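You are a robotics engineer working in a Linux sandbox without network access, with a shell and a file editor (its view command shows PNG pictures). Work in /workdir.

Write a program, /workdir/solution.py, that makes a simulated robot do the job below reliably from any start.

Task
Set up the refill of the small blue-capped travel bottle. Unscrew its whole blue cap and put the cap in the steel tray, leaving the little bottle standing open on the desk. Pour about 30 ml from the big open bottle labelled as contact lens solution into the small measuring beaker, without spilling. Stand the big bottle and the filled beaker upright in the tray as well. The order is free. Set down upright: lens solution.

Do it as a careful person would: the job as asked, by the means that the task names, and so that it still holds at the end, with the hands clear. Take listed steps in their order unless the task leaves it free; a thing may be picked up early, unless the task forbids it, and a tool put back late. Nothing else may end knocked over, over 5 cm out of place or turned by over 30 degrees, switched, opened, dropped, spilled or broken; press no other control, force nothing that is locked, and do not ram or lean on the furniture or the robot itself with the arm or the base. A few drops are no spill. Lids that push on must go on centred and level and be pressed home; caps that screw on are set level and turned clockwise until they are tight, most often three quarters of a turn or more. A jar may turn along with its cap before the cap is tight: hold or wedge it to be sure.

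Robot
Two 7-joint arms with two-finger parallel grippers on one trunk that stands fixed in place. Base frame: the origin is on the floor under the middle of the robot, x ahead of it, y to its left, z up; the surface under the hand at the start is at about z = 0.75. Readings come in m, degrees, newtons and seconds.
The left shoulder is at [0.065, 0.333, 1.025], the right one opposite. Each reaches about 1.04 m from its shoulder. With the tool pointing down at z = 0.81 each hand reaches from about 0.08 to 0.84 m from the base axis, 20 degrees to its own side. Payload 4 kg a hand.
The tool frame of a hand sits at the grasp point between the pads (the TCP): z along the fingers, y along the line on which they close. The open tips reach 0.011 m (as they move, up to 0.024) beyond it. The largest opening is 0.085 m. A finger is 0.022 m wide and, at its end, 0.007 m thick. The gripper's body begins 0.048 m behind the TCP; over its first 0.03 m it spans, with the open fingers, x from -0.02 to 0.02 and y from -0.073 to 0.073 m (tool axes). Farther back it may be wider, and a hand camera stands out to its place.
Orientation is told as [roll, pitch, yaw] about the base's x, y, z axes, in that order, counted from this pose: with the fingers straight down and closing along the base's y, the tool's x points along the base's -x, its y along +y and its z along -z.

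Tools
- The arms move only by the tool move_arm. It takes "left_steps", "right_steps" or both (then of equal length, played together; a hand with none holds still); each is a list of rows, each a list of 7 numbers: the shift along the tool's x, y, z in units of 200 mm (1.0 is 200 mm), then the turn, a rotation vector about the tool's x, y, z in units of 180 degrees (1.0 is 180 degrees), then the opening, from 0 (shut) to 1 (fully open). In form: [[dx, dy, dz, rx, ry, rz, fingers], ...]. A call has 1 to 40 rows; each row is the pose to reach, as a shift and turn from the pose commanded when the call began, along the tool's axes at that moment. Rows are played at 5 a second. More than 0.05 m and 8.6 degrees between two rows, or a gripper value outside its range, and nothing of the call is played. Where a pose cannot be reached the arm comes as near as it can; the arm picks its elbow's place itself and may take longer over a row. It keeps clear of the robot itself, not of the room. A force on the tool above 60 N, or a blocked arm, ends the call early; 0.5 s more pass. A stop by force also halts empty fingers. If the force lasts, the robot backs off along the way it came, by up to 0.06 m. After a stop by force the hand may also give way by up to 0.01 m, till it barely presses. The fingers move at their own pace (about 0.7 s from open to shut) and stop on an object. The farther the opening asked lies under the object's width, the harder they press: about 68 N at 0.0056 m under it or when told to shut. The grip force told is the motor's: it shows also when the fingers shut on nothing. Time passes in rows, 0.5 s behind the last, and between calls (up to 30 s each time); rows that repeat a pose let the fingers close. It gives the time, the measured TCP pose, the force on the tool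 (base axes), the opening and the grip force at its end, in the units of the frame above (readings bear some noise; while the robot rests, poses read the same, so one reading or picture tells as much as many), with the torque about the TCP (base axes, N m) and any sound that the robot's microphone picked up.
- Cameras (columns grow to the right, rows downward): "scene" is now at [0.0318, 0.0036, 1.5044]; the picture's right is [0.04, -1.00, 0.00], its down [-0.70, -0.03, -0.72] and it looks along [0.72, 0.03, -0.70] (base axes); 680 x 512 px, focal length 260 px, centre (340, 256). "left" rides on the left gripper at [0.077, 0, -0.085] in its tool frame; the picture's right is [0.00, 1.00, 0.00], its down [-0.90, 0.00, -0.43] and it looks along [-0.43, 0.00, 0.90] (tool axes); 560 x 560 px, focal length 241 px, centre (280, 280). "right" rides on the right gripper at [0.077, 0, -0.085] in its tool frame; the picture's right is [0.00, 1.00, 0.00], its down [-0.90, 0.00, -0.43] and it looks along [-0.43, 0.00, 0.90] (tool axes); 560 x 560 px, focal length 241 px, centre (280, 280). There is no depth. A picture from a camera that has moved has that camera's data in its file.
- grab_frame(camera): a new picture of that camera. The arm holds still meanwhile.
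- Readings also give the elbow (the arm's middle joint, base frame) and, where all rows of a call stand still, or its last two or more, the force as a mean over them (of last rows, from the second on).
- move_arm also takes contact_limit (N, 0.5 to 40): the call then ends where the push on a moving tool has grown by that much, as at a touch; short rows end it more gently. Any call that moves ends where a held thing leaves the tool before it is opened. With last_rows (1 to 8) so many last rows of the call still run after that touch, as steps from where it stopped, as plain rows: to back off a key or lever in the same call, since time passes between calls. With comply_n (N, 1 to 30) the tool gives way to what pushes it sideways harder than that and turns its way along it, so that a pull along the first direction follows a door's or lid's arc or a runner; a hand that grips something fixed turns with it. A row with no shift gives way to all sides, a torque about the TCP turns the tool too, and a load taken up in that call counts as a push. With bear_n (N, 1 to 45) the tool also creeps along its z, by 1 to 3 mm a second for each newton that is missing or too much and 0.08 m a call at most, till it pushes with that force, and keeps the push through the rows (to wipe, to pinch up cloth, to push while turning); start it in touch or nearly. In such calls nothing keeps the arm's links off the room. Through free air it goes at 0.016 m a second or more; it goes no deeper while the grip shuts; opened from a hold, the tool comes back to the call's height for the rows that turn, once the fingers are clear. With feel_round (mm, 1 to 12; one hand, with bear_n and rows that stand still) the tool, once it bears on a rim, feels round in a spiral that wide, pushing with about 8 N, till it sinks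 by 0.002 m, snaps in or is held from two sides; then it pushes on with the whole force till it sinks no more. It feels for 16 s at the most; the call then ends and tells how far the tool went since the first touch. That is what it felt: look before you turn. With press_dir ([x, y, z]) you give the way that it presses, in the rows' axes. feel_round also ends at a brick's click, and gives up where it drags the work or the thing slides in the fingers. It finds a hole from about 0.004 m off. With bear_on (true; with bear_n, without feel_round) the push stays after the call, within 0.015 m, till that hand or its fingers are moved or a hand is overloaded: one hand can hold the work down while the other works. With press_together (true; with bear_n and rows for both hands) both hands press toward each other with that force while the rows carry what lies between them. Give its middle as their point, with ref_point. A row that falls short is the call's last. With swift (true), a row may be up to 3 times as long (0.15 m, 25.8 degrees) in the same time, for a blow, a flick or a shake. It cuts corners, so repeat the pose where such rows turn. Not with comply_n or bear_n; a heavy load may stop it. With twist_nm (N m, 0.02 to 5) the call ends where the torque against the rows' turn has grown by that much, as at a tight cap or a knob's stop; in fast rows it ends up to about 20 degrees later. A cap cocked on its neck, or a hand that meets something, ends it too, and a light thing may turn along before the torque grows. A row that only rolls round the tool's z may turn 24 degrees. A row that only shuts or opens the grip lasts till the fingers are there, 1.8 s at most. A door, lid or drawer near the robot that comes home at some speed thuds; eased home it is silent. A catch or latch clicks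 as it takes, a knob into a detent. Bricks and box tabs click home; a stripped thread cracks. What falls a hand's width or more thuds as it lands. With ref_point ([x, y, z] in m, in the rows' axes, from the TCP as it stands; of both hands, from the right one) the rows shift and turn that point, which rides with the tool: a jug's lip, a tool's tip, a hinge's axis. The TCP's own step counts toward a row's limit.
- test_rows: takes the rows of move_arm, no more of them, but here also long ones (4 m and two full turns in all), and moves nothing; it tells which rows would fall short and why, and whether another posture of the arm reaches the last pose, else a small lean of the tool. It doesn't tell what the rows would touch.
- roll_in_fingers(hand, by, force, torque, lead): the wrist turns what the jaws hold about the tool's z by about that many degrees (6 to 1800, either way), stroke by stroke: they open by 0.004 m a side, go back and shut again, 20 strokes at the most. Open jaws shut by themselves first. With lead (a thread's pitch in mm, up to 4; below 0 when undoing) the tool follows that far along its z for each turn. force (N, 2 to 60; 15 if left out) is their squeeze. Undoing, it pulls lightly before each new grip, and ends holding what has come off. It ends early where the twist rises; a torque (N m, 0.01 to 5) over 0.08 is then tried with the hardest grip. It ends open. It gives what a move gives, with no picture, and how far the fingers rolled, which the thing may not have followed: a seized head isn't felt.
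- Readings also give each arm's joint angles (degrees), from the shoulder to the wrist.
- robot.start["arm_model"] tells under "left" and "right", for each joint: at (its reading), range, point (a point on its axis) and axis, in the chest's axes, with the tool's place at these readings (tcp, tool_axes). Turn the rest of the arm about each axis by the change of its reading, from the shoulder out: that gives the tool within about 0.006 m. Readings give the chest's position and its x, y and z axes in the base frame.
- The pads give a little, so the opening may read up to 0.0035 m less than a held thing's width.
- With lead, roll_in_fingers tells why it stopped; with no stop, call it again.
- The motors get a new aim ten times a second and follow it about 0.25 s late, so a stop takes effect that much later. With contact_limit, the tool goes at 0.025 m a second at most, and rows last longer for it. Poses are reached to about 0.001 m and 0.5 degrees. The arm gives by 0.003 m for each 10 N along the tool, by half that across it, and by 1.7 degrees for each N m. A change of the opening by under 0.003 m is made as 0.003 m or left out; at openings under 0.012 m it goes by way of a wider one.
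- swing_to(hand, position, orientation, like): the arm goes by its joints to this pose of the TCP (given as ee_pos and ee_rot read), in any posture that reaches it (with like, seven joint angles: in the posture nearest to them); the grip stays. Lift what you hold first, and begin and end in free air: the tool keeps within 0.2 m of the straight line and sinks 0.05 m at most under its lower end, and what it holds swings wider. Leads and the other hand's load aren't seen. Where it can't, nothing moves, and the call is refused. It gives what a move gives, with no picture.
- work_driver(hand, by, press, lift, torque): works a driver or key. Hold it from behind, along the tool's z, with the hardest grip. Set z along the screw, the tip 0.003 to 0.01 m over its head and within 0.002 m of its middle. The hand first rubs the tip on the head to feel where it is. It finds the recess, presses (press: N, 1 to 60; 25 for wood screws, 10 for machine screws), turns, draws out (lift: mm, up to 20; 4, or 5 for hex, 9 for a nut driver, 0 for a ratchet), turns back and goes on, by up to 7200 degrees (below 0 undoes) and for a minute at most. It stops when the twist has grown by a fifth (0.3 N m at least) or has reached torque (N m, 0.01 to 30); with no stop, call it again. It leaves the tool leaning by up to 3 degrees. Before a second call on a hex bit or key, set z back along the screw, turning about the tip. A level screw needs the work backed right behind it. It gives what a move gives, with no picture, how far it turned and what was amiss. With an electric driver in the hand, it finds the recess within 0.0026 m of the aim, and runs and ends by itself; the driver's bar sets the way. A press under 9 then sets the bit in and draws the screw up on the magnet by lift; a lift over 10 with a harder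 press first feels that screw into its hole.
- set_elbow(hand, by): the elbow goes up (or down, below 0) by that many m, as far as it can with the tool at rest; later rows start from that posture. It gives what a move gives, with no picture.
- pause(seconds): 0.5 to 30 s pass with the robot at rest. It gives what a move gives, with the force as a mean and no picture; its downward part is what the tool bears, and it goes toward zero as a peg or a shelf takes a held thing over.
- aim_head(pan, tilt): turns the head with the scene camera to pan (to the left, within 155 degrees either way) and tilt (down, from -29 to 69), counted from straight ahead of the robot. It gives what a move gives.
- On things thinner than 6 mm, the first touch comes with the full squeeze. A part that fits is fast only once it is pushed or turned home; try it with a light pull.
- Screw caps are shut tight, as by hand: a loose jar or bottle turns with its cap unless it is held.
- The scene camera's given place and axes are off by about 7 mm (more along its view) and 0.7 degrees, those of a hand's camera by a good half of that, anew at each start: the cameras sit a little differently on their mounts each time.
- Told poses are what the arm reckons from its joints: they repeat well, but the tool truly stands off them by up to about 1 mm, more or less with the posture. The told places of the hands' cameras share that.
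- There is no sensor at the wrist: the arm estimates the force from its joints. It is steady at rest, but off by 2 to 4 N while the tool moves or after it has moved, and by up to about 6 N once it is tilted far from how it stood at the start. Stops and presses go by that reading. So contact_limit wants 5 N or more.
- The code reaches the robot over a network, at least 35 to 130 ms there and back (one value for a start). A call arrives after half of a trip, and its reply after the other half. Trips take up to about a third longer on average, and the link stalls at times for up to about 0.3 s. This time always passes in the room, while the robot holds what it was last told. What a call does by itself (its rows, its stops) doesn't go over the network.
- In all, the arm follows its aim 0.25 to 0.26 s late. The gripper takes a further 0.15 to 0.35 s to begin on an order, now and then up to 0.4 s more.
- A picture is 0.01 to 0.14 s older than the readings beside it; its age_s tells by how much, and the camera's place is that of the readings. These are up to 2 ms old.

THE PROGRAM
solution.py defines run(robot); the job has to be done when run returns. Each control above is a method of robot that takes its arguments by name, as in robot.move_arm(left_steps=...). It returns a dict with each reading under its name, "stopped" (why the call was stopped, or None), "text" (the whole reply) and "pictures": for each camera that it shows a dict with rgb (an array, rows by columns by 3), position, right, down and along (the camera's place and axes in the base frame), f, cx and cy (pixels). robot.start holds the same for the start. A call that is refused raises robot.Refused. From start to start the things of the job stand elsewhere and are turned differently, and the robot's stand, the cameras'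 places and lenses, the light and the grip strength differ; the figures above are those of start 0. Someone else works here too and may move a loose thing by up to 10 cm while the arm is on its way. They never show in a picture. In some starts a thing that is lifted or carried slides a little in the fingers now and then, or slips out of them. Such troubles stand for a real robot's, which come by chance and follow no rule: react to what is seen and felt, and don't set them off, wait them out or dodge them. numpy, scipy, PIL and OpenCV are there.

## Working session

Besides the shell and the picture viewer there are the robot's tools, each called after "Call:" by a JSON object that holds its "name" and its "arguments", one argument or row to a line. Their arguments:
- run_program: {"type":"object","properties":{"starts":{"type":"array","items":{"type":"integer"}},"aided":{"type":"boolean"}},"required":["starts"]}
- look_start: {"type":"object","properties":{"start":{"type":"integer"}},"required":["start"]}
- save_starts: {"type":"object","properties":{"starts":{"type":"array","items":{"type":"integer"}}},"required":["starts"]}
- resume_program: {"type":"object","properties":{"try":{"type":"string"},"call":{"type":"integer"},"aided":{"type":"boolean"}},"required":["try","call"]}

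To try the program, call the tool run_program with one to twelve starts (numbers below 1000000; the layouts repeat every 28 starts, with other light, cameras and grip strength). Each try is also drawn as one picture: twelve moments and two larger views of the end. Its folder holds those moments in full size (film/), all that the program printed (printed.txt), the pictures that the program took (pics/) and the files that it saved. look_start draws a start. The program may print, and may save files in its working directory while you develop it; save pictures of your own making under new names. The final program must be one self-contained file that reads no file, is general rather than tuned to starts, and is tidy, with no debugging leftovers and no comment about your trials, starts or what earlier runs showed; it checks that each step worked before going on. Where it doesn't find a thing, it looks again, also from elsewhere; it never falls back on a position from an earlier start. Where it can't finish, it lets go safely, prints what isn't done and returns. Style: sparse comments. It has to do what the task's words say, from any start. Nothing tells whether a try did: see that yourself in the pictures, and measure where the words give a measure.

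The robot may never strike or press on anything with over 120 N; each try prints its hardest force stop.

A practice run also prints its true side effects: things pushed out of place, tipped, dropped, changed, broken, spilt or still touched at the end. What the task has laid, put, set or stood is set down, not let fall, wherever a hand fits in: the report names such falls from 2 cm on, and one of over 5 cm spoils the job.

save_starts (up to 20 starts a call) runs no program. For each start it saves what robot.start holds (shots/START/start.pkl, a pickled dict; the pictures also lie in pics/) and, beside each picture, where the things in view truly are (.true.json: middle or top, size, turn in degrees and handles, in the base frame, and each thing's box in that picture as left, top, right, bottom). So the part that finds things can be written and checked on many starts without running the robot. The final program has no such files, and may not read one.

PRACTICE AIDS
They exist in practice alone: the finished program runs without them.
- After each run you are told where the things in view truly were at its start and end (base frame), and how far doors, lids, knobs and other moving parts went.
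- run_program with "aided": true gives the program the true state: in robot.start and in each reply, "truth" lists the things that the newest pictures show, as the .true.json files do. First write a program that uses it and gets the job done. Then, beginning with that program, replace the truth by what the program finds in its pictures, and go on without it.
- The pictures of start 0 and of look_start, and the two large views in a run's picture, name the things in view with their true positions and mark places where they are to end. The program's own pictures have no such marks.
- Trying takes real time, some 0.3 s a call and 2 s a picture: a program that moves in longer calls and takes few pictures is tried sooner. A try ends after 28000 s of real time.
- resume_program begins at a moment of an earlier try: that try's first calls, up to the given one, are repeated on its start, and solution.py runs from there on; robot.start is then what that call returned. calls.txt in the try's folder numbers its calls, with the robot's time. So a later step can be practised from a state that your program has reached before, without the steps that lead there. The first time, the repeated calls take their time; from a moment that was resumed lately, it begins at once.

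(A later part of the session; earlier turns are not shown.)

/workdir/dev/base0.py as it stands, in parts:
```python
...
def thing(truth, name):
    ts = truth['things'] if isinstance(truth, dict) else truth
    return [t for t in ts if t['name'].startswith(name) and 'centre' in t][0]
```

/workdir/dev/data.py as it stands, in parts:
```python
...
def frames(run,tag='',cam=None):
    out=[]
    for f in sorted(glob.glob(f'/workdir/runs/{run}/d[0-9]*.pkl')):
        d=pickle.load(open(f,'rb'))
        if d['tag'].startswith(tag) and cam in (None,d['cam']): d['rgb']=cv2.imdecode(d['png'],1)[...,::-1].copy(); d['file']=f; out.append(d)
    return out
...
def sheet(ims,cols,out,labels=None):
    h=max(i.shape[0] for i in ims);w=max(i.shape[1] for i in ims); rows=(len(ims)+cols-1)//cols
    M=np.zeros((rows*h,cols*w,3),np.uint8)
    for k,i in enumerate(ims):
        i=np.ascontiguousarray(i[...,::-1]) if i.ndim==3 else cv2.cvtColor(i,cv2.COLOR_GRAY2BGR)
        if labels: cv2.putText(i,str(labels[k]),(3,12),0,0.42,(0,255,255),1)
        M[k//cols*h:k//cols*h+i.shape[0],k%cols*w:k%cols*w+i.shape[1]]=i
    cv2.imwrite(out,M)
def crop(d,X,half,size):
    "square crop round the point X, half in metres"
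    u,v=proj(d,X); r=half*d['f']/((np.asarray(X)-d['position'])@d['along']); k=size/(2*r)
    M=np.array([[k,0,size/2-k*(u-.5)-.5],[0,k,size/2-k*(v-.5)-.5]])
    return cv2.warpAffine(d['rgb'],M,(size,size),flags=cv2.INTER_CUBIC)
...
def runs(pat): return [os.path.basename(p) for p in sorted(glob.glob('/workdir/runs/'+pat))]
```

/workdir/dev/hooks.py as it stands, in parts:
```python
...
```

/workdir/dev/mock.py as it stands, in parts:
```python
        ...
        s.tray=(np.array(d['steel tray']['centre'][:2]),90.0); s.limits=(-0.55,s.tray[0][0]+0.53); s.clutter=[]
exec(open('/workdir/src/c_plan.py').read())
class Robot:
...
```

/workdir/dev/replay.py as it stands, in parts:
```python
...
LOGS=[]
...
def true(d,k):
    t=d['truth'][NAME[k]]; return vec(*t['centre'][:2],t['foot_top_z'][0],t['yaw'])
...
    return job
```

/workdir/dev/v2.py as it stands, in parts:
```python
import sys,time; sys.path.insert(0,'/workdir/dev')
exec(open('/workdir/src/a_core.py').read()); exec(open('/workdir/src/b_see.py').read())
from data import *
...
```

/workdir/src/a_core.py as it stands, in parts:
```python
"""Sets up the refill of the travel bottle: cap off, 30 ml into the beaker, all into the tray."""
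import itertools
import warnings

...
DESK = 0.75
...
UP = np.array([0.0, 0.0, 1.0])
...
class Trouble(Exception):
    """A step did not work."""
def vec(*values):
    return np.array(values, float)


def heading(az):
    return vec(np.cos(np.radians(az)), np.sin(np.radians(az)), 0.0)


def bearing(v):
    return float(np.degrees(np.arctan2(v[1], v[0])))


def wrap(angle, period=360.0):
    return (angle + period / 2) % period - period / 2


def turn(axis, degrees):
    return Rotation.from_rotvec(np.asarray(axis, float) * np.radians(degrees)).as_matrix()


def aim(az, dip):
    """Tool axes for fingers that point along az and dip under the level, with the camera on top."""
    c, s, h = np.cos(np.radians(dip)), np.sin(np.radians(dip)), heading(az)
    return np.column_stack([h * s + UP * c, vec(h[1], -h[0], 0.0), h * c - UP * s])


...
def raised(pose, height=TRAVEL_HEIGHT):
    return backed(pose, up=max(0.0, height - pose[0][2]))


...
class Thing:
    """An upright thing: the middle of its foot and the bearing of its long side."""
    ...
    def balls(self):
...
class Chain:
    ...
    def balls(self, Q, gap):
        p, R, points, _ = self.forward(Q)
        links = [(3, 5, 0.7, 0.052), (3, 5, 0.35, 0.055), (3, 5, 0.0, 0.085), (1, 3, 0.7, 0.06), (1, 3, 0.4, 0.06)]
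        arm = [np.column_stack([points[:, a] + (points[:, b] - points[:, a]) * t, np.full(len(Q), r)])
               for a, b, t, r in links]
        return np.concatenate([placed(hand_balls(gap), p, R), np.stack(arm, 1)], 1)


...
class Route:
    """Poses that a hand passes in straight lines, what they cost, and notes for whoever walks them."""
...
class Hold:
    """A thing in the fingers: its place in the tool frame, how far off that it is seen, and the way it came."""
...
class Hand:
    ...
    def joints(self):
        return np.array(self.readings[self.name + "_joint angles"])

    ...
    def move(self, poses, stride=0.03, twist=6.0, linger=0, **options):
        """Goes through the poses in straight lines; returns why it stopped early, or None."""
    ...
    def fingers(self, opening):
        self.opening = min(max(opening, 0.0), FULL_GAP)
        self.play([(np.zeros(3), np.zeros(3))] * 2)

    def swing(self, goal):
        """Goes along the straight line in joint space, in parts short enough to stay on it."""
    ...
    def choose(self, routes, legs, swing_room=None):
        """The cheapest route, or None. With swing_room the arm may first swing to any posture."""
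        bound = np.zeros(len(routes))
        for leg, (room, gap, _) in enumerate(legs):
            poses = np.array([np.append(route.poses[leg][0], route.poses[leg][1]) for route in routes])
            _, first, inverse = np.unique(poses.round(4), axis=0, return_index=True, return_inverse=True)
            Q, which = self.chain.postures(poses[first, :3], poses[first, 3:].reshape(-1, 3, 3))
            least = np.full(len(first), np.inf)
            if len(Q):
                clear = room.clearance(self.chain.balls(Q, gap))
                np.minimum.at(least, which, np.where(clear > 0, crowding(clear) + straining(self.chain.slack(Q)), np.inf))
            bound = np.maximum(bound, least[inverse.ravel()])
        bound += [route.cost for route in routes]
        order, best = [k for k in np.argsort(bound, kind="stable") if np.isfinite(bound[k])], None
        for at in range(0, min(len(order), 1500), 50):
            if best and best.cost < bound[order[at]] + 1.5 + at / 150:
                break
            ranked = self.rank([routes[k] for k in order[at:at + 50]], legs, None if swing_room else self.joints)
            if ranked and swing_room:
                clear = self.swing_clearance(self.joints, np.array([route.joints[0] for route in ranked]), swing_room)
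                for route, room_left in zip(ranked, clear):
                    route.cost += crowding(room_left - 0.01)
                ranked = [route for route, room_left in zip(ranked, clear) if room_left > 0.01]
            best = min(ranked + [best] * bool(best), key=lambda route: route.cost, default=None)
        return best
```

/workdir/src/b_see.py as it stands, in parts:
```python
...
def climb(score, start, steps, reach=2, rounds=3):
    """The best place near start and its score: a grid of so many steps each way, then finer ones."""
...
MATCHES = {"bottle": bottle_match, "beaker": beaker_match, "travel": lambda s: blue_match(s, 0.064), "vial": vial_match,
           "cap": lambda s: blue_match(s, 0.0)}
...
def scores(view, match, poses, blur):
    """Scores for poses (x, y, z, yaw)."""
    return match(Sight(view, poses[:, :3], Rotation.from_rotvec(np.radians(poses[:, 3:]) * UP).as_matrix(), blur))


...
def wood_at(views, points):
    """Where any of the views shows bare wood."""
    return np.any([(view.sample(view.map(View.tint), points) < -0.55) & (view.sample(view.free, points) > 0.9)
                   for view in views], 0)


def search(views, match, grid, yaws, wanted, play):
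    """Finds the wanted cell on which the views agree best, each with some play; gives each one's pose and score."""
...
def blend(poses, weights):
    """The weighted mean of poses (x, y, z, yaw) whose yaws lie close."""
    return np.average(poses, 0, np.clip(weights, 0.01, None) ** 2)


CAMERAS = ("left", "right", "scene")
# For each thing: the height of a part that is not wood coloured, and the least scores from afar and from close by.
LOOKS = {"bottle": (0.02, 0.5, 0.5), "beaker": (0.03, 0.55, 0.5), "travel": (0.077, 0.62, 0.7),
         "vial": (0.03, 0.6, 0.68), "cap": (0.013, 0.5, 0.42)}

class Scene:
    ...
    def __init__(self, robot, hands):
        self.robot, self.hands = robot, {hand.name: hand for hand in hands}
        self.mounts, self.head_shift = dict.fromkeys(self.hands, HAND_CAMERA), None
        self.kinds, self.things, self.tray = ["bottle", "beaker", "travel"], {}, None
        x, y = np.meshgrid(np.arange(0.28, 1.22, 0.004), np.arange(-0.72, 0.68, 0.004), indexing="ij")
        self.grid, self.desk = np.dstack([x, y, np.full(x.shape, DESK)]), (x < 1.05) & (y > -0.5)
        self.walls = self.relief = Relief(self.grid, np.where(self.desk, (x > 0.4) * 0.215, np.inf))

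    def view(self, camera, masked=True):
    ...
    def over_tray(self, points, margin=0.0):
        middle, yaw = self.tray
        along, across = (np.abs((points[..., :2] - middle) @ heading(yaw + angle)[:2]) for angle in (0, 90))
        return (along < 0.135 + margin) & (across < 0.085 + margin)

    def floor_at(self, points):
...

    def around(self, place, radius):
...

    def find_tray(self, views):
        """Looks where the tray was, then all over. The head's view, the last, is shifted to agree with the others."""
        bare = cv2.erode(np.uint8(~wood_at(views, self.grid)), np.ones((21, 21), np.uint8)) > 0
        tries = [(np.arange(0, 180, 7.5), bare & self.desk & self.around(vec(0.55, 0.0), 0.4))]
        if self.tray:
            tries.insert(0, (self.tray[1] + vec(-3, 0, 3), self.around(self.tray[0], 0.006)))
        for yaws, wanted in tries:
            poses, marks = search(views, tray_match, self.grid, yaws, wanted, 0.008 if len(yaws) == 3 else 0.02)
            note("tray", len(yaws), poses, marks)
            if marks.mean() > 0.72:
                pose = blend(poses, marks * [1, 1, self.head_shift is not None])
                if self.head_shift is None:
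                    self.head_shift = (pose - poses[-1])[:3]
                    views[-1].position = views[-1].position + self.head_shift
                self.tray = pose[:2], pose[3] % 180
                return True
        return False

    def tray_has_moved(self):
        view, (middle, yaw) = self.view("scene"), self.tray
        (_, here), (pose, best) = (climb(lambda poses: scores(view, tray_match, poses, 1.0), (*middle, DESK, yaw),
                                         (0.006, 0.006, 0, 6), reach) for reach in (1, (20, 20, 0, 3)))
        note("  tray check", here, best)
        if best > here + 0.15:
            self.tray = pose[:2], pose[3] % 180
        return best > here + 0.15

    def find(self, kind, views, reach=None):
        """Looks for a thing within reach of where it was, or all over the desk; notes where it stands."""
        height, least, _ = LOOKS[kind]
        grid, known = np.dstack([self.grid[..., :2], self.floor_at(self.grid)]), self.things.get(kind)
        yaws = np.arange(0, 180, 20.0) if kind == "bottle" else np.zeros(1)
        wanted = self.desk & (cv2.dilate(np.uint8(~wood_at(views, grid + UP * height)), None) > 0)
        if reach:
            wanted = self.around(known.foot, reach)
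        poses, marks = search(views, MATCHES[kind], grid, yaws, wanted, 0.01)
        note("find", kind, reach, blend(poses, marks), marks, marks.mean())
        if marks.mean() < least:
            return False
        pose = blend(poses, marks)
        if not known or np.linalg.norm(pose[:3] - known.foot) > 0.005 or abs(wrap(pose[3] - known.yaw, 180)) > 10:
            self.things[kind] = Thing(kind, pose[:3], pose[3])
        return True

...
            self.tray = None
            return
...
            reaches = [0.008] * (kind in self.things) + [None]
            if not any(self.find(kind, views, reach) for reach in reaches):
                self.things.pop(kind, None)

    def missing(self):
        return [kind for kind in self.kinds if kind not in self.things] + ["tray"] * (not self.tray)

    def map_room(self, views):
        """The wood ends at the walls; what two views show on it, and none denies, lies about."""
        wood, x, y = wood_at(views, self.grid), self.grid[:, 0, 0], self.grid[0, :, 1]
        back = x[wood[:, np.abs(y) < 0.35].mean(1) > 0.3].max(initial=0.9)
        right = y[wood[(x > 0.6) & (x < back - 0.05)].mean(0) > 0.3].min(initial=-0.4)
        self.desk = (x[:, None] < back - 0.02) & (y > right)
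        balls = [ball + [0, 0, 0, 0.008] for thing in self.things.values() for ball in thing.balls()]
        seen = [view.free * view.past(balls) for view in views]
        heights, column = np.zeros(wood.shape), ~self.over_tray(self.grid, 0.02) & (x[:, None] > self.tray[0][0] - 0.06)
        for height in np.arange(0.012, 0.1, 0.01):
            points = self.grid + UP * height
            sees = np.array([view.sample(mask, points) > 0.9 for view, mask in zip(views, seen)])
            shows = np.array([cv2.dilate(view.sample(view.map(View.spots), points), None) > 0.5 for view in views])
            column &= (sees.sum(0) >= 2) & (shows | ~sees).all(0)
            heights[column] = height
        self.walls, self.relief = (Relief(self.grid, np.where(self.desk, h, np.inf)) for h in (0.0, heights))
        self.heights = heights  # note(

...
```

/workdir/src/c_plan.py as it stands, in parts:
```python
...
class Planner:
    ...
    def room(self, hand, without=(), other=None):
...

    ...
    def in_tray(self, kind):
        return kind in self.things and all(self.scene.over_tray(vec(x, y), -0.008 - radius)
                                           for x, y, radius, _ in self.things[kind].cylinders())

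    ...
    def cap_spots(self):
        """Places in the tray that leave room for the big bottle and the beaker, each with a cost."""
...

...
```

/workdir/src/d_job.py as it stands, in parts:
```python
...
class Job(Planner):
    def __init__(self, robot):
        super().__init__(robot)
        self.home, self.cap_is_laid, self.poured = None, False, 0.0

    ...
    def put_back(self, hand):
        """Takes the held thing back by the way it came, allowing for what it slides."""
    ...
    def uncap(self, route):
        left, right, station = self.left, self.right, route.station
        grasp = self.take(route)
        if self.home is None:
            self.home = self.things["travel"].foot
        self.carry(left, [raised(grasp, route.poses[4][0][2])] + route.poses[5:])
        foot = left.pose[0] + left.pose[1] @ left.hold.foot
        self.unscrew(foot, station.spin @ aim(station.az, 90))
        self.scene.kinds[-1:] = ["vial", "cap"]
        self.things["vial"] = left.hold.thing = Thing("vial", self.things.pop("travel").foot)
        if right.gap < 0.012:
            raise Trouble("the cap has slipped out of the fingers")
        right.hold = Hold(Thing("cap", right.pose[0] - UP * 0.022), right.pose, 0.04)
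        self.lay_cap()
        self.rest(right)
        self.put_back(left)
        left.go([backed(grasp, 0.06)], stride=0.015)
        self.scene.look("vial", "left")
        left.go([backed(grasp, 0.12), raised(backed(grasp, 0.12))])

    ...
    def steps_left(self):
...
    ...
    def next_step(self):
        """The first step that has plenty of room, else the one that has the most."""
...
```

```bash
            return self.pouring_pose(grasp, route.toward, route.spin, tilt)

        self.carry(self.left, [raised(grasp, route.poses[4][0][2]), route.poses[5], at(45), at(65), at(READING_TILT)])
        self.meter(at)
        self.put_back(self.left)
        self.left.go([backed(grasp, 0.12), raised(backed(grasp, 0.12))], stride=0.02)

    def steps_left(self):
        """(what, the things it needs, plan, do) for all that is not done yet, in the order preferred."""
        steps, filled = [], self.poured > AMOUNT - 3
        if "travel" in self.scene.kinds:
            steps.append(("unscrew the cap", ["travel"], self.plan_cap, self.uncap))
        else:
            if not (self.cap_is_laid and self.in_tray("cap")):
                steps.append(("put the cap in the tray", ["cap"], self.plan_loose_cap, self.put))
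            if "vial" not in self.things or np.linalg.norm(self.things["vial"].foot - self.home) > 0.03:
                steps.append(("stand the little bottle on its spot", ["vial"], lambda: self.plan_homecoming("vial", self.home), self.put))
        if not (self.in_tray("bottle") if filled else self.bottle_is_staged()):
            steps.append(("stand the big bottle in the tray", ["bottle"], self.plan_bottle, self.put))
        if not self.in_tray("beaker"):
            steps.append(("stand the beaker in the tray", ["beaker"], self.plan_beaker, self.put))
        if not filled:
            steps.append(("pour 30 ml", ["bottle", "beaker"], self.plan_pour, self.pour))
        return steps

    def next_step(self):
        """The first step that has plenty of room, else the one that has the most."""
        found = []
        for what, needs, plan, do in self.steps_left():
            if any(kind not in self.things for kind in needs) or found and do == self.pour:
                continue
            route = plan()
            if route:
                found.append((route, do))
                note("  plan", what, route.hand.name, "c%.1f cl%.3f az%.0f dip%.0f lift%.3f" % (route.cost, route.clear, route.az, route.dip, route.poses[4][0][2] - route.poses[3][0][2]))
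                if route.cost < 3.2:
                    break
        if not found and self.scene.relief is not self.scene.walls:
            self.scene.relief = self.scene.walls
            return self.next_step()
        return min(found, key=lambda step: step[0].cost, default=(None, None))

    def let_go(self):
        """Sets down what is held, by the way it came, and takes both hands clear."""
        for hand in (self.right, self.left):
            try:
                if hand.hold and hand.gap > 0.012:
                    self.put_back(hand)
            except Trouble as trouble:
                print("Trouble:", trouble)
                if hand.gap > 0.012:
                    self.set_down(hand, (vec(*hand.pose[0][:2], hand.hold.trail[0][0][2]), hand.pose[1]))
            hand.hold = None
            if hand.pose[0][2] < TRAVEL_HEIGHT - 0.02:
                hand.fingers(max(hand.opening, hand.gap + 0.025))
                self.withdraw(hand)
            self.rest(hand)

    def work(self):
        self.rest()
        self.readings.update(self.robot.aim_head(pan=0, tilt=47))
        for hand in (self.left, self.right):
            self.scene.calibrate(hand)
        self.survey()
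        for _ in range(14):
            route, do = self.next_step()
            if not route:
                return
            note("DO", do.__name__, route.kind)
            try:
                do(route)
            except (Trouble, self.robot.Refused) as trouble:
                print("Trouble:", trouble)
                note("TROUBLE", trouble)
                self.let_go()
            self.survey()


def run(robot):
    job = Job(robot)
    try:
        job.work()
    except (Trouble, robot.Refused) as trouble:
        print("Stopped:", trouble)
    for what, *_ in job.steps_left():
        print("Not done:", what)
    print(f"The beaker holds {job.poured:.0f} ml.")
E
python3 - <<'E'
s=open('/workdir/src/b_see.py').read()
s=s.replace('''    def survey(self, views):
        """Finds the tray and the things of the job; those that aren't seen are struck from the things."""
        if not self.find_tray(views):
            self.tray = None
            return
        for kind in self.kinds:
''','''    def survey(self, views, again=False):
        """Finds the tray and the things of the job, or again only what is missing; forgets what isn't seen."""
        if not (again and self.tray or self.find_tray(views)):
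            self.tray = None
            return
        for kind in self.missing() if again else self.kinds:
''')
open('/workdir/src/b_see.py','w').write(s)
E
cat > dev/hooks.py <<'E'


import pickle
np.set_printoptions(precision=3, suppress=True, linewidth=200)
LOG, DEV = open('log.txt', 'w'), {'n': 0, 'truth': {}, 'job': None, 'tag': ''}
def note(*a): print(*[round(x, 3) if isinstance(x, float) else x for x in a], file=LOG, flush=True)
_job_init, _view = Job.__init__, Scene.view
def _init(s, robot):
    _job_init(s, robot); DEV['job'] = s
    grab = robot.grab_frame
    class Spy:
        def __getattr__(self, k): return getattr(robot, k)
        def grab_frame(self, camera):
            import sys
            rep = grab(camera=camera); p = dict(rep['pictures'][camera])
            DEV['truth'].update({t['name']: t for t in rep.get('truth') or [] if 'centre' in t})
            p['png'] = cv2.imencode('.png', p.pop('rgb')[..., ::-1])[1]
            names = [sys._getframe(k).f_code.co_name for k in range(2, 5)]
            tag = ' '.join(n for n in names if n[0] != '<')
            holds = {h.name: dict(kind=h.hold.thing.kind, foot=h.hold.foot, axes=h.hold.axes, offset=h.hold.offset) for h in (s.left, s.right) if h.hold}
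            pickle.dump(dict(p, cam=camera, tag=tag, truth=dict(DEV['truth']), holds=holds, tray=s.scene.tray, mounts=s.scene.mounts, head=s.scene.head_shift,
                             state={k: v for k, v in s.readings.items() if k not in ('pictures', 'arm_model', 'truth', 'text')},
                             things={k: (t.foot, t.yaw) for k, t in s.things.items()}), open('d%03d.pkl' % DEV['n'], 'wb'))
            LOG.write('[%d %s %.0fs] ' % (DEV['n'], camera[0], s.readings['time_s'])); DEV['n'] += 1
            return rep
    s.scene.robot = Spy()
Job.__init__ = _init
E
cat > build.sh <<'E'
#!/bin/bash
cd /workdir
if [ "$1" = dev ]; then cat src/a_core.py src/b_see.py src/c_plan.py src/d_job.py dev/hooks.py $2 > solution.py
else cat src/a_core.py src/b_see.py src/c_plan.py src/d_job.py | grep -v "note(" > solution.py; fi
python3 -m py_compile solution.py && wc -l solution.py
E
cat > dev/replay.py <<'E'
import sys,time; sys.path.insert(0,'/workdir/dev')
for f in ('a_core','b_see','c_plan','d_job'): exec(compile(open(f'/workdir/src/{f}.py').read(),f,'exec'))
from data import *
cv2.setNumThreads(1); np.set_printoptions(precision=2,suppress=True,linewidth=200)
LOGS=[]
def note(*a): LOGS.append(a)
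START=pickle.load(open('/workdir/shots/0/start.pkl','rb'))
NAME={'bottle':'lens solution bottle','beaker':'measuring beaker','travel':'blue-capped travel bottle','vial':'blue-capped travel bottle','cap':'bottle cap','tray':'steel tray'}
def true(d,k):
    t=d['truth'][NAME[k]]; return vec(*t['centre'][:2],t['foot_top_z'][0],t['yaw'])
class Fake:
    class Refused(Exception): pass
    def __init__(s): s.start=START; s.pics={}
    def grab_frame(s,camera): return {'pictures':{camera:s.pics[camera]}}
def show(job,fr):
    job.readings.update(fr[-1]['state']); job.robot.pics.update({d['cam']:d for d in fr})
def opened(run):
    job=Job(Fake()); fr=frames(run,'survey')[:3]; show(job,fr)
    for h in(job.left,job.right): job.scene.calibrate(h)
    return job
E
cat > dev/r1.py <<'E'
exec(open('/workdir/dev/replay.py').read())
for r in runs(sys.argv[1]):
    job=opened(r); S=job.scene; fr=frames(r,'survey')
    for k in range(0,len(fr)-2,3):
        show(job,fr[k:k+3]); d=fr[k+2]; LOGS.clear(); t0=time.time()
        if true(d,'cap')[2]<.79 and 'travel' in S.kinds:
            S.kinds[-1:]=['vial','cap']; S.things['vial']=Thing('vial',S.things.pop('travel').foot)
        V=[S.view(c) for c in CAMERAS]; S.survey(V); S.map_room(V); out=[]
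        for a in LOGS:
            if a[0]=='tray': out.append('tray%d %.2f'%(a[1],a[3].mean()))
            else: out.append('%s%s %.2f(%.0f)'%(a[1][:2],'' if a[2] else '*',a[5],np.linalg.norm(a[3][:2]-true(d,a[1])[:2])*1000))
        print(r[4:],'e%.0f'%(np.linalg.norm(S.tray[0]-true(d,'tray')[:2])*1000),*out,S.missing() or '','%.0fs'%(time.time()-t0),flush=True)
E
(python3 dev/r1.py "011_start[1-3]*" > /tmp/a.txt 2>&1 &); python3 dev/r1.py "011_start[4-7]*"; sleep 45; cat /tmp/a.txt
```

```text
Traceback (most recent call last):
  File "/workdir/dev/r1.py", line 6, in <module>
    if true(d,'cap')[2]<.79 and 'travel' in S.kinds:
       ~~~~^^^^^^^^^
  File "<string>", line 10, in true
KeyError: 'bottle cap'Traceback (most recent call last):
  File "/workdir/dev/r1.py", line 6, in <module>
    if true(d,'cap')[2]<.79 and 'travel' in S.kinds:
       ~~~~^^^^^^^^^
  File "<string>", line 10, in true
KeyError: 'bottle cap'
```

```bash
cd /workdir; sed -i "s/if true(d,'cap')\[2\]<.79/if 'bottle cap' in d['truth'] and true(d,'cap')[2]<.79/" dev/r1.py; python3 dev/r1.py "011_start[1-3]*" > /tmp/a.txt 2>&1 & python3 dev/r1.py "011_start[4-7]*"; wait; cat /tmp/a.txt
```

```text
start4 e4 tray24 0.89 bo* 0.68(3) be* 0.85(4) tr* 1.15(3)  30s
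start4 e6 tray3 0.81 bo 0.13(262) bo* 0.72(1) be 0.87(3) tr 1.16(3)  21s
start4 e5 tray3 0.77 bo 0.72(1) be -0.09(283) be* 0.87(3) tr 1.16(4)  4s
start4 e5 tray3 0.78 bo 0.71(1) be 0.86(3) vi 0.88(4) ca* 0.76(3)  4s
start4 e4 tray3 0.78 bo 0.75(1) be 0.88(3) vi 0.87(4) ca 0.75(3)  3s
start5 e4 tray24 0.96 bo* 0.73(5) be* 0.95(2) tr* 1.15(2)  21s
start5 e2 tray3 0.96 bo 0.74(5) be 0.96(1) vi 0.82(4) ca* 0.61(8)  4s
start5 e1 tray3 0.91 bo 0.09(295) bo* 0.64(8) be 0.95(1) vi 0.83(4) ca 0.68(8)  18s
start5 e2 tray3 0.91 bo 0.64(8) be -0.06(49) be* 0.96(1) vi 0.91(0) ca 0.68(8)  4s
start5 e1 tray3 0.92 bo 0.66(8) be -0.24(373) be* 0.88(4) vi 0.91(1) ca 0.68(8)  4s
start5 e2 tray3 0.91 bo 0.64(8) be 0.82(3) vi 0.89(1) ca 0.65(8)  3s
start7 e5 tray24 0.97 bo* 0.78(2) be* 0.96(3) tr* 1.14(5)  27s
start7 e4 tray3 0.96 bo 0.78(2) be 0.95(2) vi 0.90(4) ca* 0.78(2)  4s
start7 e5 tray3 0.95 bo 0.22(29) bo* 0.82(2) be 0.93(2) vi 0.93(5) ca 0.79(2)  21s
start7 e4 tray3 0.33 tray24 0.73 bo 0.10(183) bo* 0.84(1) be 0.95(2) vi 0.92(4) ca 0.22(102) ca* 0.83(1)  25s
start7 e4 tray3 0.77 bo 0.15(91) bo* 0.71(0) be 0.94(2) vi 0.93(4) ca 0.89(1)  21s
start7 e5 tray3 0.76 bo 0.72(0) be -0.23(227) be* 0.36(161) vi 0.92(4) ca 0.88(1) ['beaker'] 4s
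start7 e4 tray3 0.76 bo 0.73(0) be* 0.35(169) vi 0.93(4) ca 0.87(1) ['beaker'] 4s
start1 e4 tray24 0.93 bo* 0.78(4) be* 0.90(6) tr* 1.13(6)  28s
start1 e3 tray3 0.94 bo 0.78(4) be 0.91(7) vi 0.82(6) ca* 0.65(3)  4s
start1 e4 tray3 0.81 bo 0.09(288) bo* 0.70(2) be 0.90(7) vi 0.82(7) ca 0.71(3)  20s
start1 e5 tray3 0.78 bo 0.71(2) be -0.25(373) be* 0.74(3) vi 0.80(7) ca 0.72(3)  3s
start1 e2 tray3 0.78 bo 0.70(4) be 0.74(3) vi 0.84(6) ca 0.71(3)  2s
start10 e3 tray24 0.95 bo* 0.66(2) be* 0.93(2) tr* 1.15(3)  28s
start10 e3 tray3 0.96 bo 0.66(2) be 0.93(2) vi 0.93(2) ca* 0.70(2)  4s
start10 e3 tray3 0.94 bo 0.66(2) be -0.08(180) be* 0.84(1) vi 0.94(2) ca 0.63(3)  4s
start10 e1 tray3 0.83 bo 0.12(324) bo* 0.60(2) be 0.83(1) vi 0.94(2) ca 0.64(2)  24s
start10 e1 tray3 0.84 bo 0.61(2) be 0.82(1) vi 0.93(2) ca 0.65(2)  3s
start17 e4 tray24 0.93 bo* 0.72(3) be* 0.80(3) tr* 1.07(3)  29s
start17 e3 tray3 0.93 bo 0.70(3) be 0.82(3) vi 0.79(3) ca* 0.66(2)  4s
start17 e3 tray3 0.81 bo 0.06(392) bo* 0.80(4) be 0.80(3) vi 0.78(3) ca 0.71(2)  22s
start17 e3 tray3 0.80 bo 0.80(4) be -0.04(421) be* 0.90(3) vi 0.78(3) ca 0.70(3)  4s
start17 e2 tray3 0.83 bo 0.79(3) be 0.90(3) vi 0.76(3) ca 0.70(3)  3s
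start22 e0 tray24 1.03 bo* 0.69(1) be* 0.86(2) tr* 1.15(2)  27s
start22 e0 tray3 1.03 bo 0.69(1) be 0.89(2) vi 0.93(1) ca* 0.73(3)  4s
start22 e2 tray3 0.98 bo 0.11(376) bo* 0.53(1) be 0.88(2) vi 0.95(1) ca 0.81(2)  21s
start22 e2 tray3 0.98 bo 0.54(1) be -0.23(241) be* 0.54(2) vi 0.94(1) ca 0.81(3) ['beaker'] 4s
start22 e2 tray3 0.98 bo 0.57(0) be* 0.54(2) vi 0.91(1) ca 0.81(3) ['beaker'] 4s
start3 e3 tray24 0.93 bo* 0.75(2) be* 0.96(3) tr* 1.14(3)  29s
start3 e1 tray3 0.93 bo 0.76(2) be 0.96(2) vi 0.95(3) ca* 0.75(2)  4s
start3 e5 tray3 0.81 bo 0.11(245) bo* 0.78(1) be 0.97(2) vi 0.93(3) ca 0.81(2)  24s
start3 e3 tray3 0.78 bo 0.78(1) be -0.23(326) be* 0.80(4) vi 0.95(3) ca 0.80(2)  4s
start3 e5 tray3 0.38 tray24 0.86 bo 0.74(0) be 0.05(79) be* 0.73(2) vi 0.93(3) ca 0.34(42) ca* 0.74(2)  11s
start3 e5 tray3 0.84 bo 0.25(50) bo* 0.74(1) be 0.88(2) vi 0.92(3) ca 0.72(3)  22s
```

```bash
cd /workdir; cat > dev/t1.py <<'E'
exec(open('/workdir/dev/replay.py').read())
ims=[];lab=[]
for r in sys.argv[1:]:
    job=opened(r); S=job.scene; fr=frames(r,'survey'); show(job,fr[:3]); S.find_tray([S.view(c) for c in CAMERAS]); fr=fr[-3:]; show(job,fr)
    for d in fr:
        v=S.view(d['cam']); T=true(d,'beaker'); d['position']=v.position
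        sc=[climb(lambda P:scores(v,MATCHES[k],P,.6),true(d,k),(.002,.002,0,0),3)[1] for k in('beaker','bottle')]
        ims.append(crop(d,true(d,'tray')[:3]+UP*.07,.18,330)); lab.append('%s be%.2f bo%.2f'%(r[9:],*sc))
sheet(ims,6,'v/a.png',lab)
E
python3 dev/t1.py 011_start7 011_start22 011_start1 011_start10
```

```text
(no output)
```

View /workdir/v/a.png

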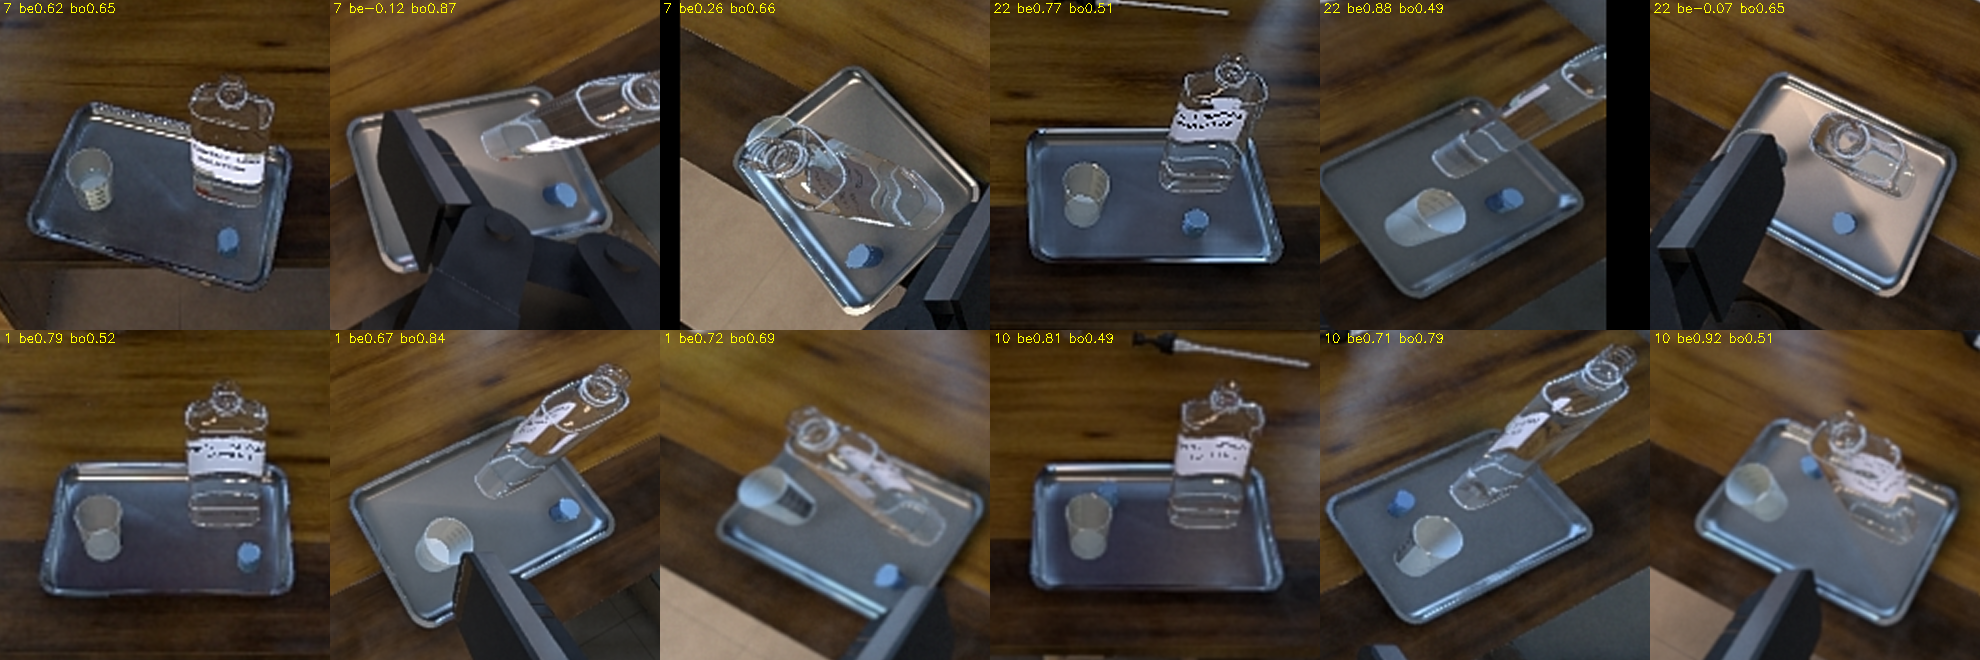

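```bash
cd /workdir; python3 - <<'E'
s=open('/workdir/src/b_see.py').read()
i,j=s.index('    def find_tray(self'),s.index('    def tray_has_moved')
s=s[:i]+'''    def find_tray(self, views):
        """The first time, the head's view (the last one) is also shifted to agree with those of the hands."""
        bare = cv2.erode(np.uint8(~wood_at(views, self.grid)), np.ones((21, 21), np.uint8)) > 0
        wanted = bare & self.desk & self.around(vec(0.55, 0.0), 0.4) & (self.grid[..., 0] > 0.37)
        poses, marks = search(views, tray_match, self.grid, np.arange(0, 180, 7.5), wanted, 0.02)
        note("tray", len(marks), poses, marks)
        if marks.mean() < 0.55:
            return None
        pose = blend(poses, marks * [1, 1, self.head_shift is not None])
        if self.head_shift is None:
            self.head_shift = (pose - poses[-1])[:3]
            views[-1].position = views[-1].position + self.head_shift
        return pose[:2], pose[3] % 180

'''+s[j:]
s=s.replace('''        if not (again and self.tray or self.find_tray(views)):
            self.tray = None
            return
''','''        if not (again and self.tray):
            self.tray = self.find_tray(views)
        if not self.tray:
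            return
''')
s=s.replace('''        note("find", kind, reach, blend(poses, marks), marks, marks.mean())
        if marks.mean() < least:
            return False''','''        second, best = np.sort(marks)[-2:]
        note("find", kind, reach, blend(poses, marks), marks, (best + second) / 2)
        if (best + second) / 2 < least and not (reach and best > least + 0.05):
            return False''')
open('/workdir/src/b_see.py','w').write(s)
E
cat > dev/r2.py <<'E'
exec(open('/workdir/dev/replay.py').read())
# true and false scores (best of two) of global searches, the true place being left out for the false ones
for r in runs(sys.argv[1]):
    job=opened(r); S=job.scene; fr=frames(r,'survey'); d=fr[2]; LOGS.clear()
    V=[S.view(c) for c in CAMERAS]; S.survey(V); S.map_room(V); out=[]
    S.kinds+=['vial','cap']; desk=S.desk
    for a in list(LOGS):
        if a[0]=='tray': out.append('tray %.2f'%a[3].mean())
        else: out.append('%s %.2f(%.0f)'%(a[1][:2],a[5],np.linalg.norm(a[3][:2]-true(d,a[1])[:2])*1000))
    for k in S.kinds:
        S.desk=desk&~S.around(true(d,'travel' if k=='cap' else k),.035); S.find(k,V); out.append('F%s %.2f'%(k[:2],LOGS[-1][5]))
        if LOGS[-1][5]>.5: out.append(str(LOGS[-1][3][:2]))
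    print(r[9:],'e%.0f'%(np.linalg.norm(S.tray[0]-true(d,'tray')[:2])*1000),*out,flush=True)
E
python3 dev/r2.py "012_*" > /tmp/a.txt 2>&1 & python3 dev/r2.py "013_*"; wait; cat /tmp/a.txt
```

```text
40 e6 tray 0.88 bo 0.78(3) be 0.97(2) tr 1.13(3) Fbo 0.34 Fbe 0.36 Ftr 0.52 [0.97 0.66] Fvi 0.75 [0.55 0.25] Fca 0.46
41 e2 tray 0.90 bo 0.79(3) be 0.93(3) tr 1.17(4) Fbo 0.34 Fbe 0.36 Ftr 0.53 [0.96 0.65] Fvi 0.75 [0.79 0.11] Fca 0.51 [ 0.5  -0.07]
42 e4 tray 1.02 bo 0.72(4) be 0.80(5) tr 1.14(5) Fbo 0.37 Fbe 0.32 Ftr 0.54 [0.92 0.65] Fvi 0.85 [0.92 0.65] Fca 0.52 [ 0.52 -0.16]
43 e1 tray 0.95 bo 0.83(3) be 0.90(1) tr 1.16(1) Fbo 0.34 Fbe 0.54 [0.81 0.04] Ftr 0.52 [0.91 0.65] Fvi 0.73 [ 0.8  -0.06] Fca 0.55 [0.45 0.12]
44 e1 tray 0.99 bo 0.72(7) be 0.97(4) tr 1.16(3) Fbo 0.35 Fbe 0.40 Ftr 0.51 [0.86 0.59] Fvi 0.76 [0.83 0.04] Fca 0.49
45 e4 tray 0.91 bo 0.70(7) be 0.85(2) tr 1.17(4) Fbo 0.33 Fbe 0.40 Ftr 0.49 Fvi 0.70 [0.89 0.3 ] Fca 0.46
46 e6 tray 0.79 bo 0.83(3) be 1.00(0) tr 1.02(1) Fbo 0.31 Fbe 0.40 Ftr 0.37 Fvi 0.79 [0.71 0.32] Fca 0.56 [0.86 0.12]
47 e3 tray 0.92 bo 0.76(3) be 0.92(1) tr 1.13(2) Fbo 0.31 Fbe 0.38 Ftr 0.51 [0.97 0.6 ] Fvi 0.78 [0.68 0.27] Fca 0.51 [ 0.5  -0.16]
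48 e3 tray 0.94 bo 0.78(7) be 0.92(5) tr 1.15(9) Fbo 0.33 Fbe 0.42 Ftr 0.51 [0.92 0.65] Fvi 0.68 [0.81 0.12] Fca 0.49
49 e3 tray 0.88 bo 0.79(1) be 1.01(1) tr 1.17(1) Fbo 0.32 Fbe 0.41 Ftr 0.46 Fvi 0.86 [0.55 0.34] Fca 0.42
50 e3 tray 1.04 bo 0.71(7) be 0.86(4) tr 1.17(9) Fbo 0.41 Fbe 0.36 Ftr 0.46 Fvi 0.79 [0.5  0.13] Fca 0.44
51 e6 tray 0.89 bo 0.75(3) be 0.94(6) tr 1.17(5) Fbo 0.31 Fbe 0.40 Ftr 0.47 Fvi 0.69 [0.85 0.02] Fca 0.69 [0.92 0.06]
28 e1 tray 0.94 bo 0.82(2) be 0.85(2) tr 1.16(1) Fbo 0.31 Fbe 0.47 Ftr 0.52 [0.87 0.65] Fvi 0.93 [0.87 0.65] Fca 0.48
29 e2 tray 1.00 bo 0.83(5) be 1.00(2) tr 1.15(2) Fbo 0.33 Fbe 0.49 Ftr 0.52 [0.91 0.6 ] Fvi 0.70 [0.86 0.01] Fca 0.48
30 e6 tray 0.93 bo 0.83(4) be 0.96(1) tr 1.16(4) Fbo 0.29 Fbe 0.34 Ftr 0.51 [0.81 0.65] Fvi 0.96 [0.82 0.65] Fca 0.44
31 e3 tray 0.95 bo 0.80(3) be 0.99(3) tr 1.15(4) Fbo 0.39 Fbe 0.43 Ftr 0.47 Fvi 0.63 [0.81 0.03] Fca 0.65 [0.45 0.17]
32 e1 tray 0.94 bo 0.76(2) be 0.89(5) tr 1.18(6) Fbo 0.34 Fbe 0.45 Ftr 0.47 Fvi 0.78 [0.84 0.2 ] Fca 0.48
33 e1 tray 1.01 bo 0.79(3) be 0.96(4) tr 1.16(4) Fbo 0.37 Fbe 0.48 Ftr 0.42 Fvi 0.71 [ 0.77 -0.07] Fca 0.47
34 e2 tray 0.93 bo 0.86(3) be 0.99(4) tr 1.16(3) Fbo 0.32 Fbe 0.45 Ftr 0.53 [0.86 0.64] Fvi 0.95 [0.86 0.64] Fca 0.59 [0.4  0.13]
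35 e4 tray 0.86 bo 0.82(2) be 0.99(3) tr 1.18(5) Fbo 0.33 Fbe 0.44 Ftr 0.48 Fvi 0.86 [0.87 0.6 ] Fca 0.43
36 e5 tray 0.95 bo 0.76(3) be 0.98(2) tr 1.16(2) Fbo 0.35 Fbe 0.40 Ftr 0.47 Fvi 0.81 [0.59 0.13] Fca 0.52 [0.4  0.02]
37 e4 tray 0.98 bo 0.84(2) be 0.91(2) tr 1.15(4) Fbo 0.35 Fbe 0.30 Ftr 0.53 [0.87 0.6 ] Fvi 0.90 [0.86 0.6 ] Fca 0.41
38 e4 tray 0.93 bo 0.70(5) be 0.98(6) tr 1.14(8) Fbo 0.35 Fbe 0.51 [ 0.91 -0.24] Ftr 0.51 [0.52 0.14] Fvi 0.75 [0.52 0.15] Fca 0.51 [0.5  0.02]
39 e2 tray 0.99 bo 0.82(3) be 0.90(2) tr 1.05(5) Fbo 0.33 Fbe 0.37 Ftr 0.52 [0.91 0.6 ] Fvi 0.76 [ 0.91 -0.06] Fca 0.55 [ 0.45 -0.29]
```

```bash
cd /workdir; python3 - <<'E'
s=open('/workdir/src/b_see.py').read()
s=s.replace('''LOOKS = {"bottle": (0.02, 0.5, 0.5), "beaker": (0.03, 0.55, 0.5), "travel": (0.077, 0.62, 0.7),
         "vial": (0.03, 0.6, 0.68), "cap": (0.013, 0.5, 0.42)}''','''LOOKS = {"bottle": (0.02, 0.52, 0.5), "beaker": (0.03, 0.57, 0.5), "travel": (0.077, 0.75, 0.7),
         "vial": (0.03, 0.66, 0.68), "cap": (0.013, 0.58, 0.42)}''')
i,j=s.index('    def find(self'),s.index('    def map_room')
s=s[:i]+'''    def find(self, kind, views, reach=None):
        """Looks for a thing within reach of where it was, or else widely; notes where it stands."""
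        height, least, _ = LOOKS[kind]
        grid, known = np.dstack([self.grid[..., :2], self.floor_at(self.grid)]), self.things.get(kind)
        if reach:
            wanted = self.around(known.foot, reach)
        else:
            wanted = self.desk & (cv2.dilate(np.uint8(~wood_at(views, grid + UP * height)), None) > 0)
            for other in self.kinds[:self.kinds.index(kind)]:
                if other in self.seen:
                    wanted &= ~self.around(self.things[other].foot, 0.033)
            if kind == "vial":
                wanted &= self.around(known.foot, 0.25)
        poses, marks = search(views, MATCHES[kind], grid, np.arange(0, 180, 20.0) if kind == "bottle" else [0.0], wanted, 0.01)
        second, best = np.sort(marks)[-2:]
        note("find", kind, reach, blend(poses, marks), marks, (best + second) / 2)
        if (best + second) / 2 < least and not (reach and best > least + 0.05):
            return False
        pose = blend(poses, marks)
        if not known or np.linalg.norm(pose[:3] - known.foot) > 0.005 or abs(wrap(pose[3] - known.yaw, 180)) > 10:
            self.things[kind] = Thing(kind, pose[:3], pose[3])
        return True

    def survey(self, views, again=False):
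        """Finds the tray and the things of the job, or again only what is missing."""
        if not (again and self.tray):
            self.tray, self.seen = self.find_tray(views), set()
        for kind in self.missing() if self.tray else []:
            if kind in self.things and self.find(kind, views, 0.008) or self.find(kind, views):
                self.seen.add(kind)

    def missing(self):
        return [kind for kind in self.kinds if kind not in self.seen]

'''+s[j:]
s=s.replace('''self.kinds, self.things, self.tray = ["bottle", "beaker", "travel"], {}, None''','''self.kinds, self.things, self.seen, self.tray = ["bottle", "beaker", "travel"], {}, set(), None''')
s=s.replace("for thing in self.things.values() for ball in thing.balls()]","for kind in self.seen for ball in self.things[kind].balls()]")
open('/workdir/src/b_see.py','w').write(s)
s=open('/workdir/src/c_plan.py').read()
s=s.replace("return kind in self.things and all(self.scene.over_tray(vec(x, y), -0.008 - radius)\n                                           for","return kind in self.scene.seen and all(self.scene.over_tray(vec(x, y), -0.008 - radius)\n                                               for")
open('/workdir/src/c_plan.py','w').write(s)
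s=open('/workdir/src/d_job.py').read()
s=s.replace('''if "vial" not in self.things or np''','''if "vial" not in self.scene.seen or np''')
s=s.replace('''            if any(kind not in self.things for kind in needs) or found and do == self.pour:
                continue
            route = plan()
            if route:
                found.append((route, do))
''','''            if not self.scene.seen.issuperset(needs) or self.tries[what] >= 5 or found and do == self.pour:
                continue
            route = plan()
            if route:
                route.cost += 1.5 * max(self.tries[what] - 1, 0)
                found.append((route, what, do))
''')
s=s.replace("default=(None, None))","default=None)")
s=s.replace('''        for _ in range(14):
            route, do = self.next_step()
            if not route:
                return
''','''        for route, what, do in iter(self.next_step, None):
            self.tries[what] += 1
''')
s=s.replace('''self.home, self.cap_is_laid, self.poured = None, False, 0.0''','''self.home, self.cap_is_laid, self.poured, self.tries = None, False, 0.0, collections.Counter()''')
s=s.replace('''                if hand.hold and hand.gap > 0.012:
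                    self.put_back(hand)
''','''                if hand.hold and hand.gap > 0.012:
                    self.put_back(hand)
''')
s=s.replace('''            hand.hold = None
            if hand.pose[0][2] <''','''            if hand.hold:
                (p, R), thing = hand.pose, hand.hold.thing
                self.things[thing.kind] = Thing(thing.kind, (*(p + R @ hand.hold.foot)[:2], DESK), bearing(R @ hand.hold.axes[:, 0]))
                hand.hold = None
            if hand.pose[0][2] <''')
s=s.replace('''        if right.gap < 0.012:
            raise Trouble("the cap has slipped out of the fingers")
        right.hold = Hold(Thing("cap", right.pose[0] - UP * 0.022), right.pose, 0.04)
''','''        right.hold = Hold(Thing("cap", right.pose[0] - UP * 0.022), right.pose, 0.04)
        if right.gap < 0.012:
            raise Trouble("the cap has slipped out of the fingers")
''')
open('/workdir/src/d_job.py','w').write(s)
s=open('/workdir/src/a_core.py').read()
s=s.replace("import itertools\n","import collections\nimport itertools\n")
open('/workdir/src/a_core.py','w').write(s)
E
cat > dev/r3.py <<'E'
exec(open('/workdir/dev/replay.py').read())
def desc(r):
    if r is None: return 'NONE'
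    return '%s c%.1f cl%.3f az%.0f dip%.0f lift%.2f'%(r.hand.name[0],r.cost,r.clear,r.az,r.dip,r.poses[4][0][2]-r.poses[3][0][2])
for r in sys.argv[1:]:
    job=opened(r); S=job.scene; V=[S.view(c) for c in CAMERAS]; S.survey(V); S.map_room(V); t0=time.time(); out=[]
    for k in range(7):
        st=job.next_step()
        if not st: break
        route,what,do=st; job.tries[what]+=1; out.append(route.kind+' '+desc(route)+(' WALLS' if S.relief is S.walls else ''))
        if do==job.put: job.things[route.kind]=Thing(route.kind,route.goal,job.things[route.kind].yaw+route.spin)
        elif do==job.pour: job.poured=30
        else:
            job.home=job.things['travel'].foot; S.kinds[-1:]=['vial','cap']; job.things['vial']=Thing('vial',job.things.pop('travel').foot); job.things['cap']=Thing('cap',job.cap_spots()[0][0]); S.seen=set(S.kinds); job.cap_is_laid=True
    print(r[9:],' | '.join(out),[s[0] for s in job.steps_left()] or '','%.0fs'%(time.time()-t0),flush=True)
E
timeout 560 python3 dev/r3.py 012_start{28,30,32,33,36,38} > /tmp/a.txt 2>&1 & timeout 560 python3 dev/r3.py 013_start{42,46,47,48,50,51}; wait; cat /tmp/a.txt
```

```text
42 travel l c1.6 cl0.036 az-18 dip19 lift0.05 | bottle r c3.1 cl0.018 az13 dip42 lift0.08 | beaker l c1.4 cl0.021 az-41 dip55 lift0.05 | bottle l c0.9 cl0.031 az-90 dip14 lift0.04  29s
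46 bottle l c1.8 cl0.018 az-34 dip58 lift0.05 | beaker l c0.9 cl0.027 az-1 dip70 lift0.05 | travel l c5.5 cl0.011 az-53 dip19 lift0.05 | bottle l c1.7 cl0.031 az-90 dip14 lift0.04  39s
47 travel l c1.5 cl0.036 az-18 dip19 lift0.05 | bottle r c2.4 cl0.029 az8 dip58 lift0.08 | beaker l c0.6 cl0.046 az-6 dip55 lift0.05 | bottle l c1.0 cl0.033 az-90 dip14 lift0.04  32s
48 bottle l c0.7 cl0.027 az-15 dip75 lift0.05 | beaker l c0.9 cl0.032 az-28 dip55 lift0.05 | travel l c6.6 cl0.028 az-7 dip19 lift0.05 | bottle l c1.5 cl0.031 az-90 dip14 lift0.04  38s
50 bottle r c2.2 cl0.032 az10 dip58 lift0.08 | beaker l c0.8 cl0.046 az-25 dip70 lift0.05 | travel l c4.5 cl0.011 az-41 dip19 lift0.05 | bottle l c1.1 cl0.031 az-90 dip14 lift0.04  40s
51 bottle l c2.2 cl0.020 az-33 dip42 lift0.05 | travel l c3.5 cl0.020 az-65 dip19 lift0.05 | beaker r c4.1 cl0.012 az24 dip55 lift0.05 | bottle l c2.2 cl0.021 az-91 dip6 lift0.04  47s
28 travel l c1.6 cl0.036 az-9 dip19 lift0.05 | bottle r c0.5 cl0.029 az26 dip90 lift0.05 | beaker l c1.0 cl0.029 az5 dip55 lift0.05 | bottle l c1.8 cl0.031 az-90 dip14 lift0.04  29s
30 bottle l c0.8 cl0.023 az-30 dip75 lift0.05 | beaker l c0.9 cl0.031 az-13 dip55 lift0.05 | travel l c2.4 cl0.036 az-20 dip19 lift0.05 | bottle l c1.7 cl0.031 az-90 dip14 lift0.04  40s
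32 bottle l c1.1 cl0.029 az-7 dip75 lift0.05 | beaker l c0.8 cl0.045 az-10 dip55 lift0.05 | travel l c6.6 cl0.036 az-10 dip19 lift0.05 | bottle l c1.1 cl0.031 az-90 dip14 lift0.04  31s
33 travel l c2.9 cl0.023 az-72 dip19 lift0.05 | bottle l c2.2 cl0.024 az-37 dip42 lift0.05 | beaker l c2.6 cl0.019 az-30 dip55 lift0.08 | bottle l c1.3 cl0.034 az-102 dip14 lift0.04  43s
36 travel l c1.7 cl0.026 az-24 dip24 lift0.05 | bottle r c0.9 cl0.029 az8 dip75 lift0.05 | beaker l c0.6 cl0.032 az-21 dip55 lift0.05 | bottle l c1.7 cl0.031 az-90 dip14 lift0.04  35s
38 travel l c1.6 cl0.035 az-21 dip24 lift0.05 | bottle r c2.0 cl0.023 az21 dip42 lift0.05 | beaker r c1.3 cl0.021 az46 dip55 lift0.05 | bottle l c0.9 cl0.033 az-90 dip14 lift0.04  31s
```

```bash
cd /workdir; cat > dev/side.py <<'E'

_run = run
def run(robot):
    _run(robot)
    job = DEV['job']; left = job.left
    if 'beaker' not in job.things: return
    foot, routes = job.things['beaker'].foot, []
    for az in (-120, -100, -80, -60):
        for roll in (-90, 90):
            for dip in (8, 14):
                R = aim(az, dip) @ turn(UP, roll); pose = foot + UP * 0.045 - heading(az) * 0.085, R
                routes.append(Route([raised(pose), pose], dip / 10))
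    left.fingers(0.02)
    r = left.choose(routes, [(job.room(left), 0.02, False)] * 2, job.room(left))
    if r:
        left.swing(r.joints[0]); left.move(r.poses[1:], stride=0.02); job.scene.view('left'); left.move(r.poses[:1])
E
./build.sh dev dev/side.py
```

```text
1440 solution.py
```

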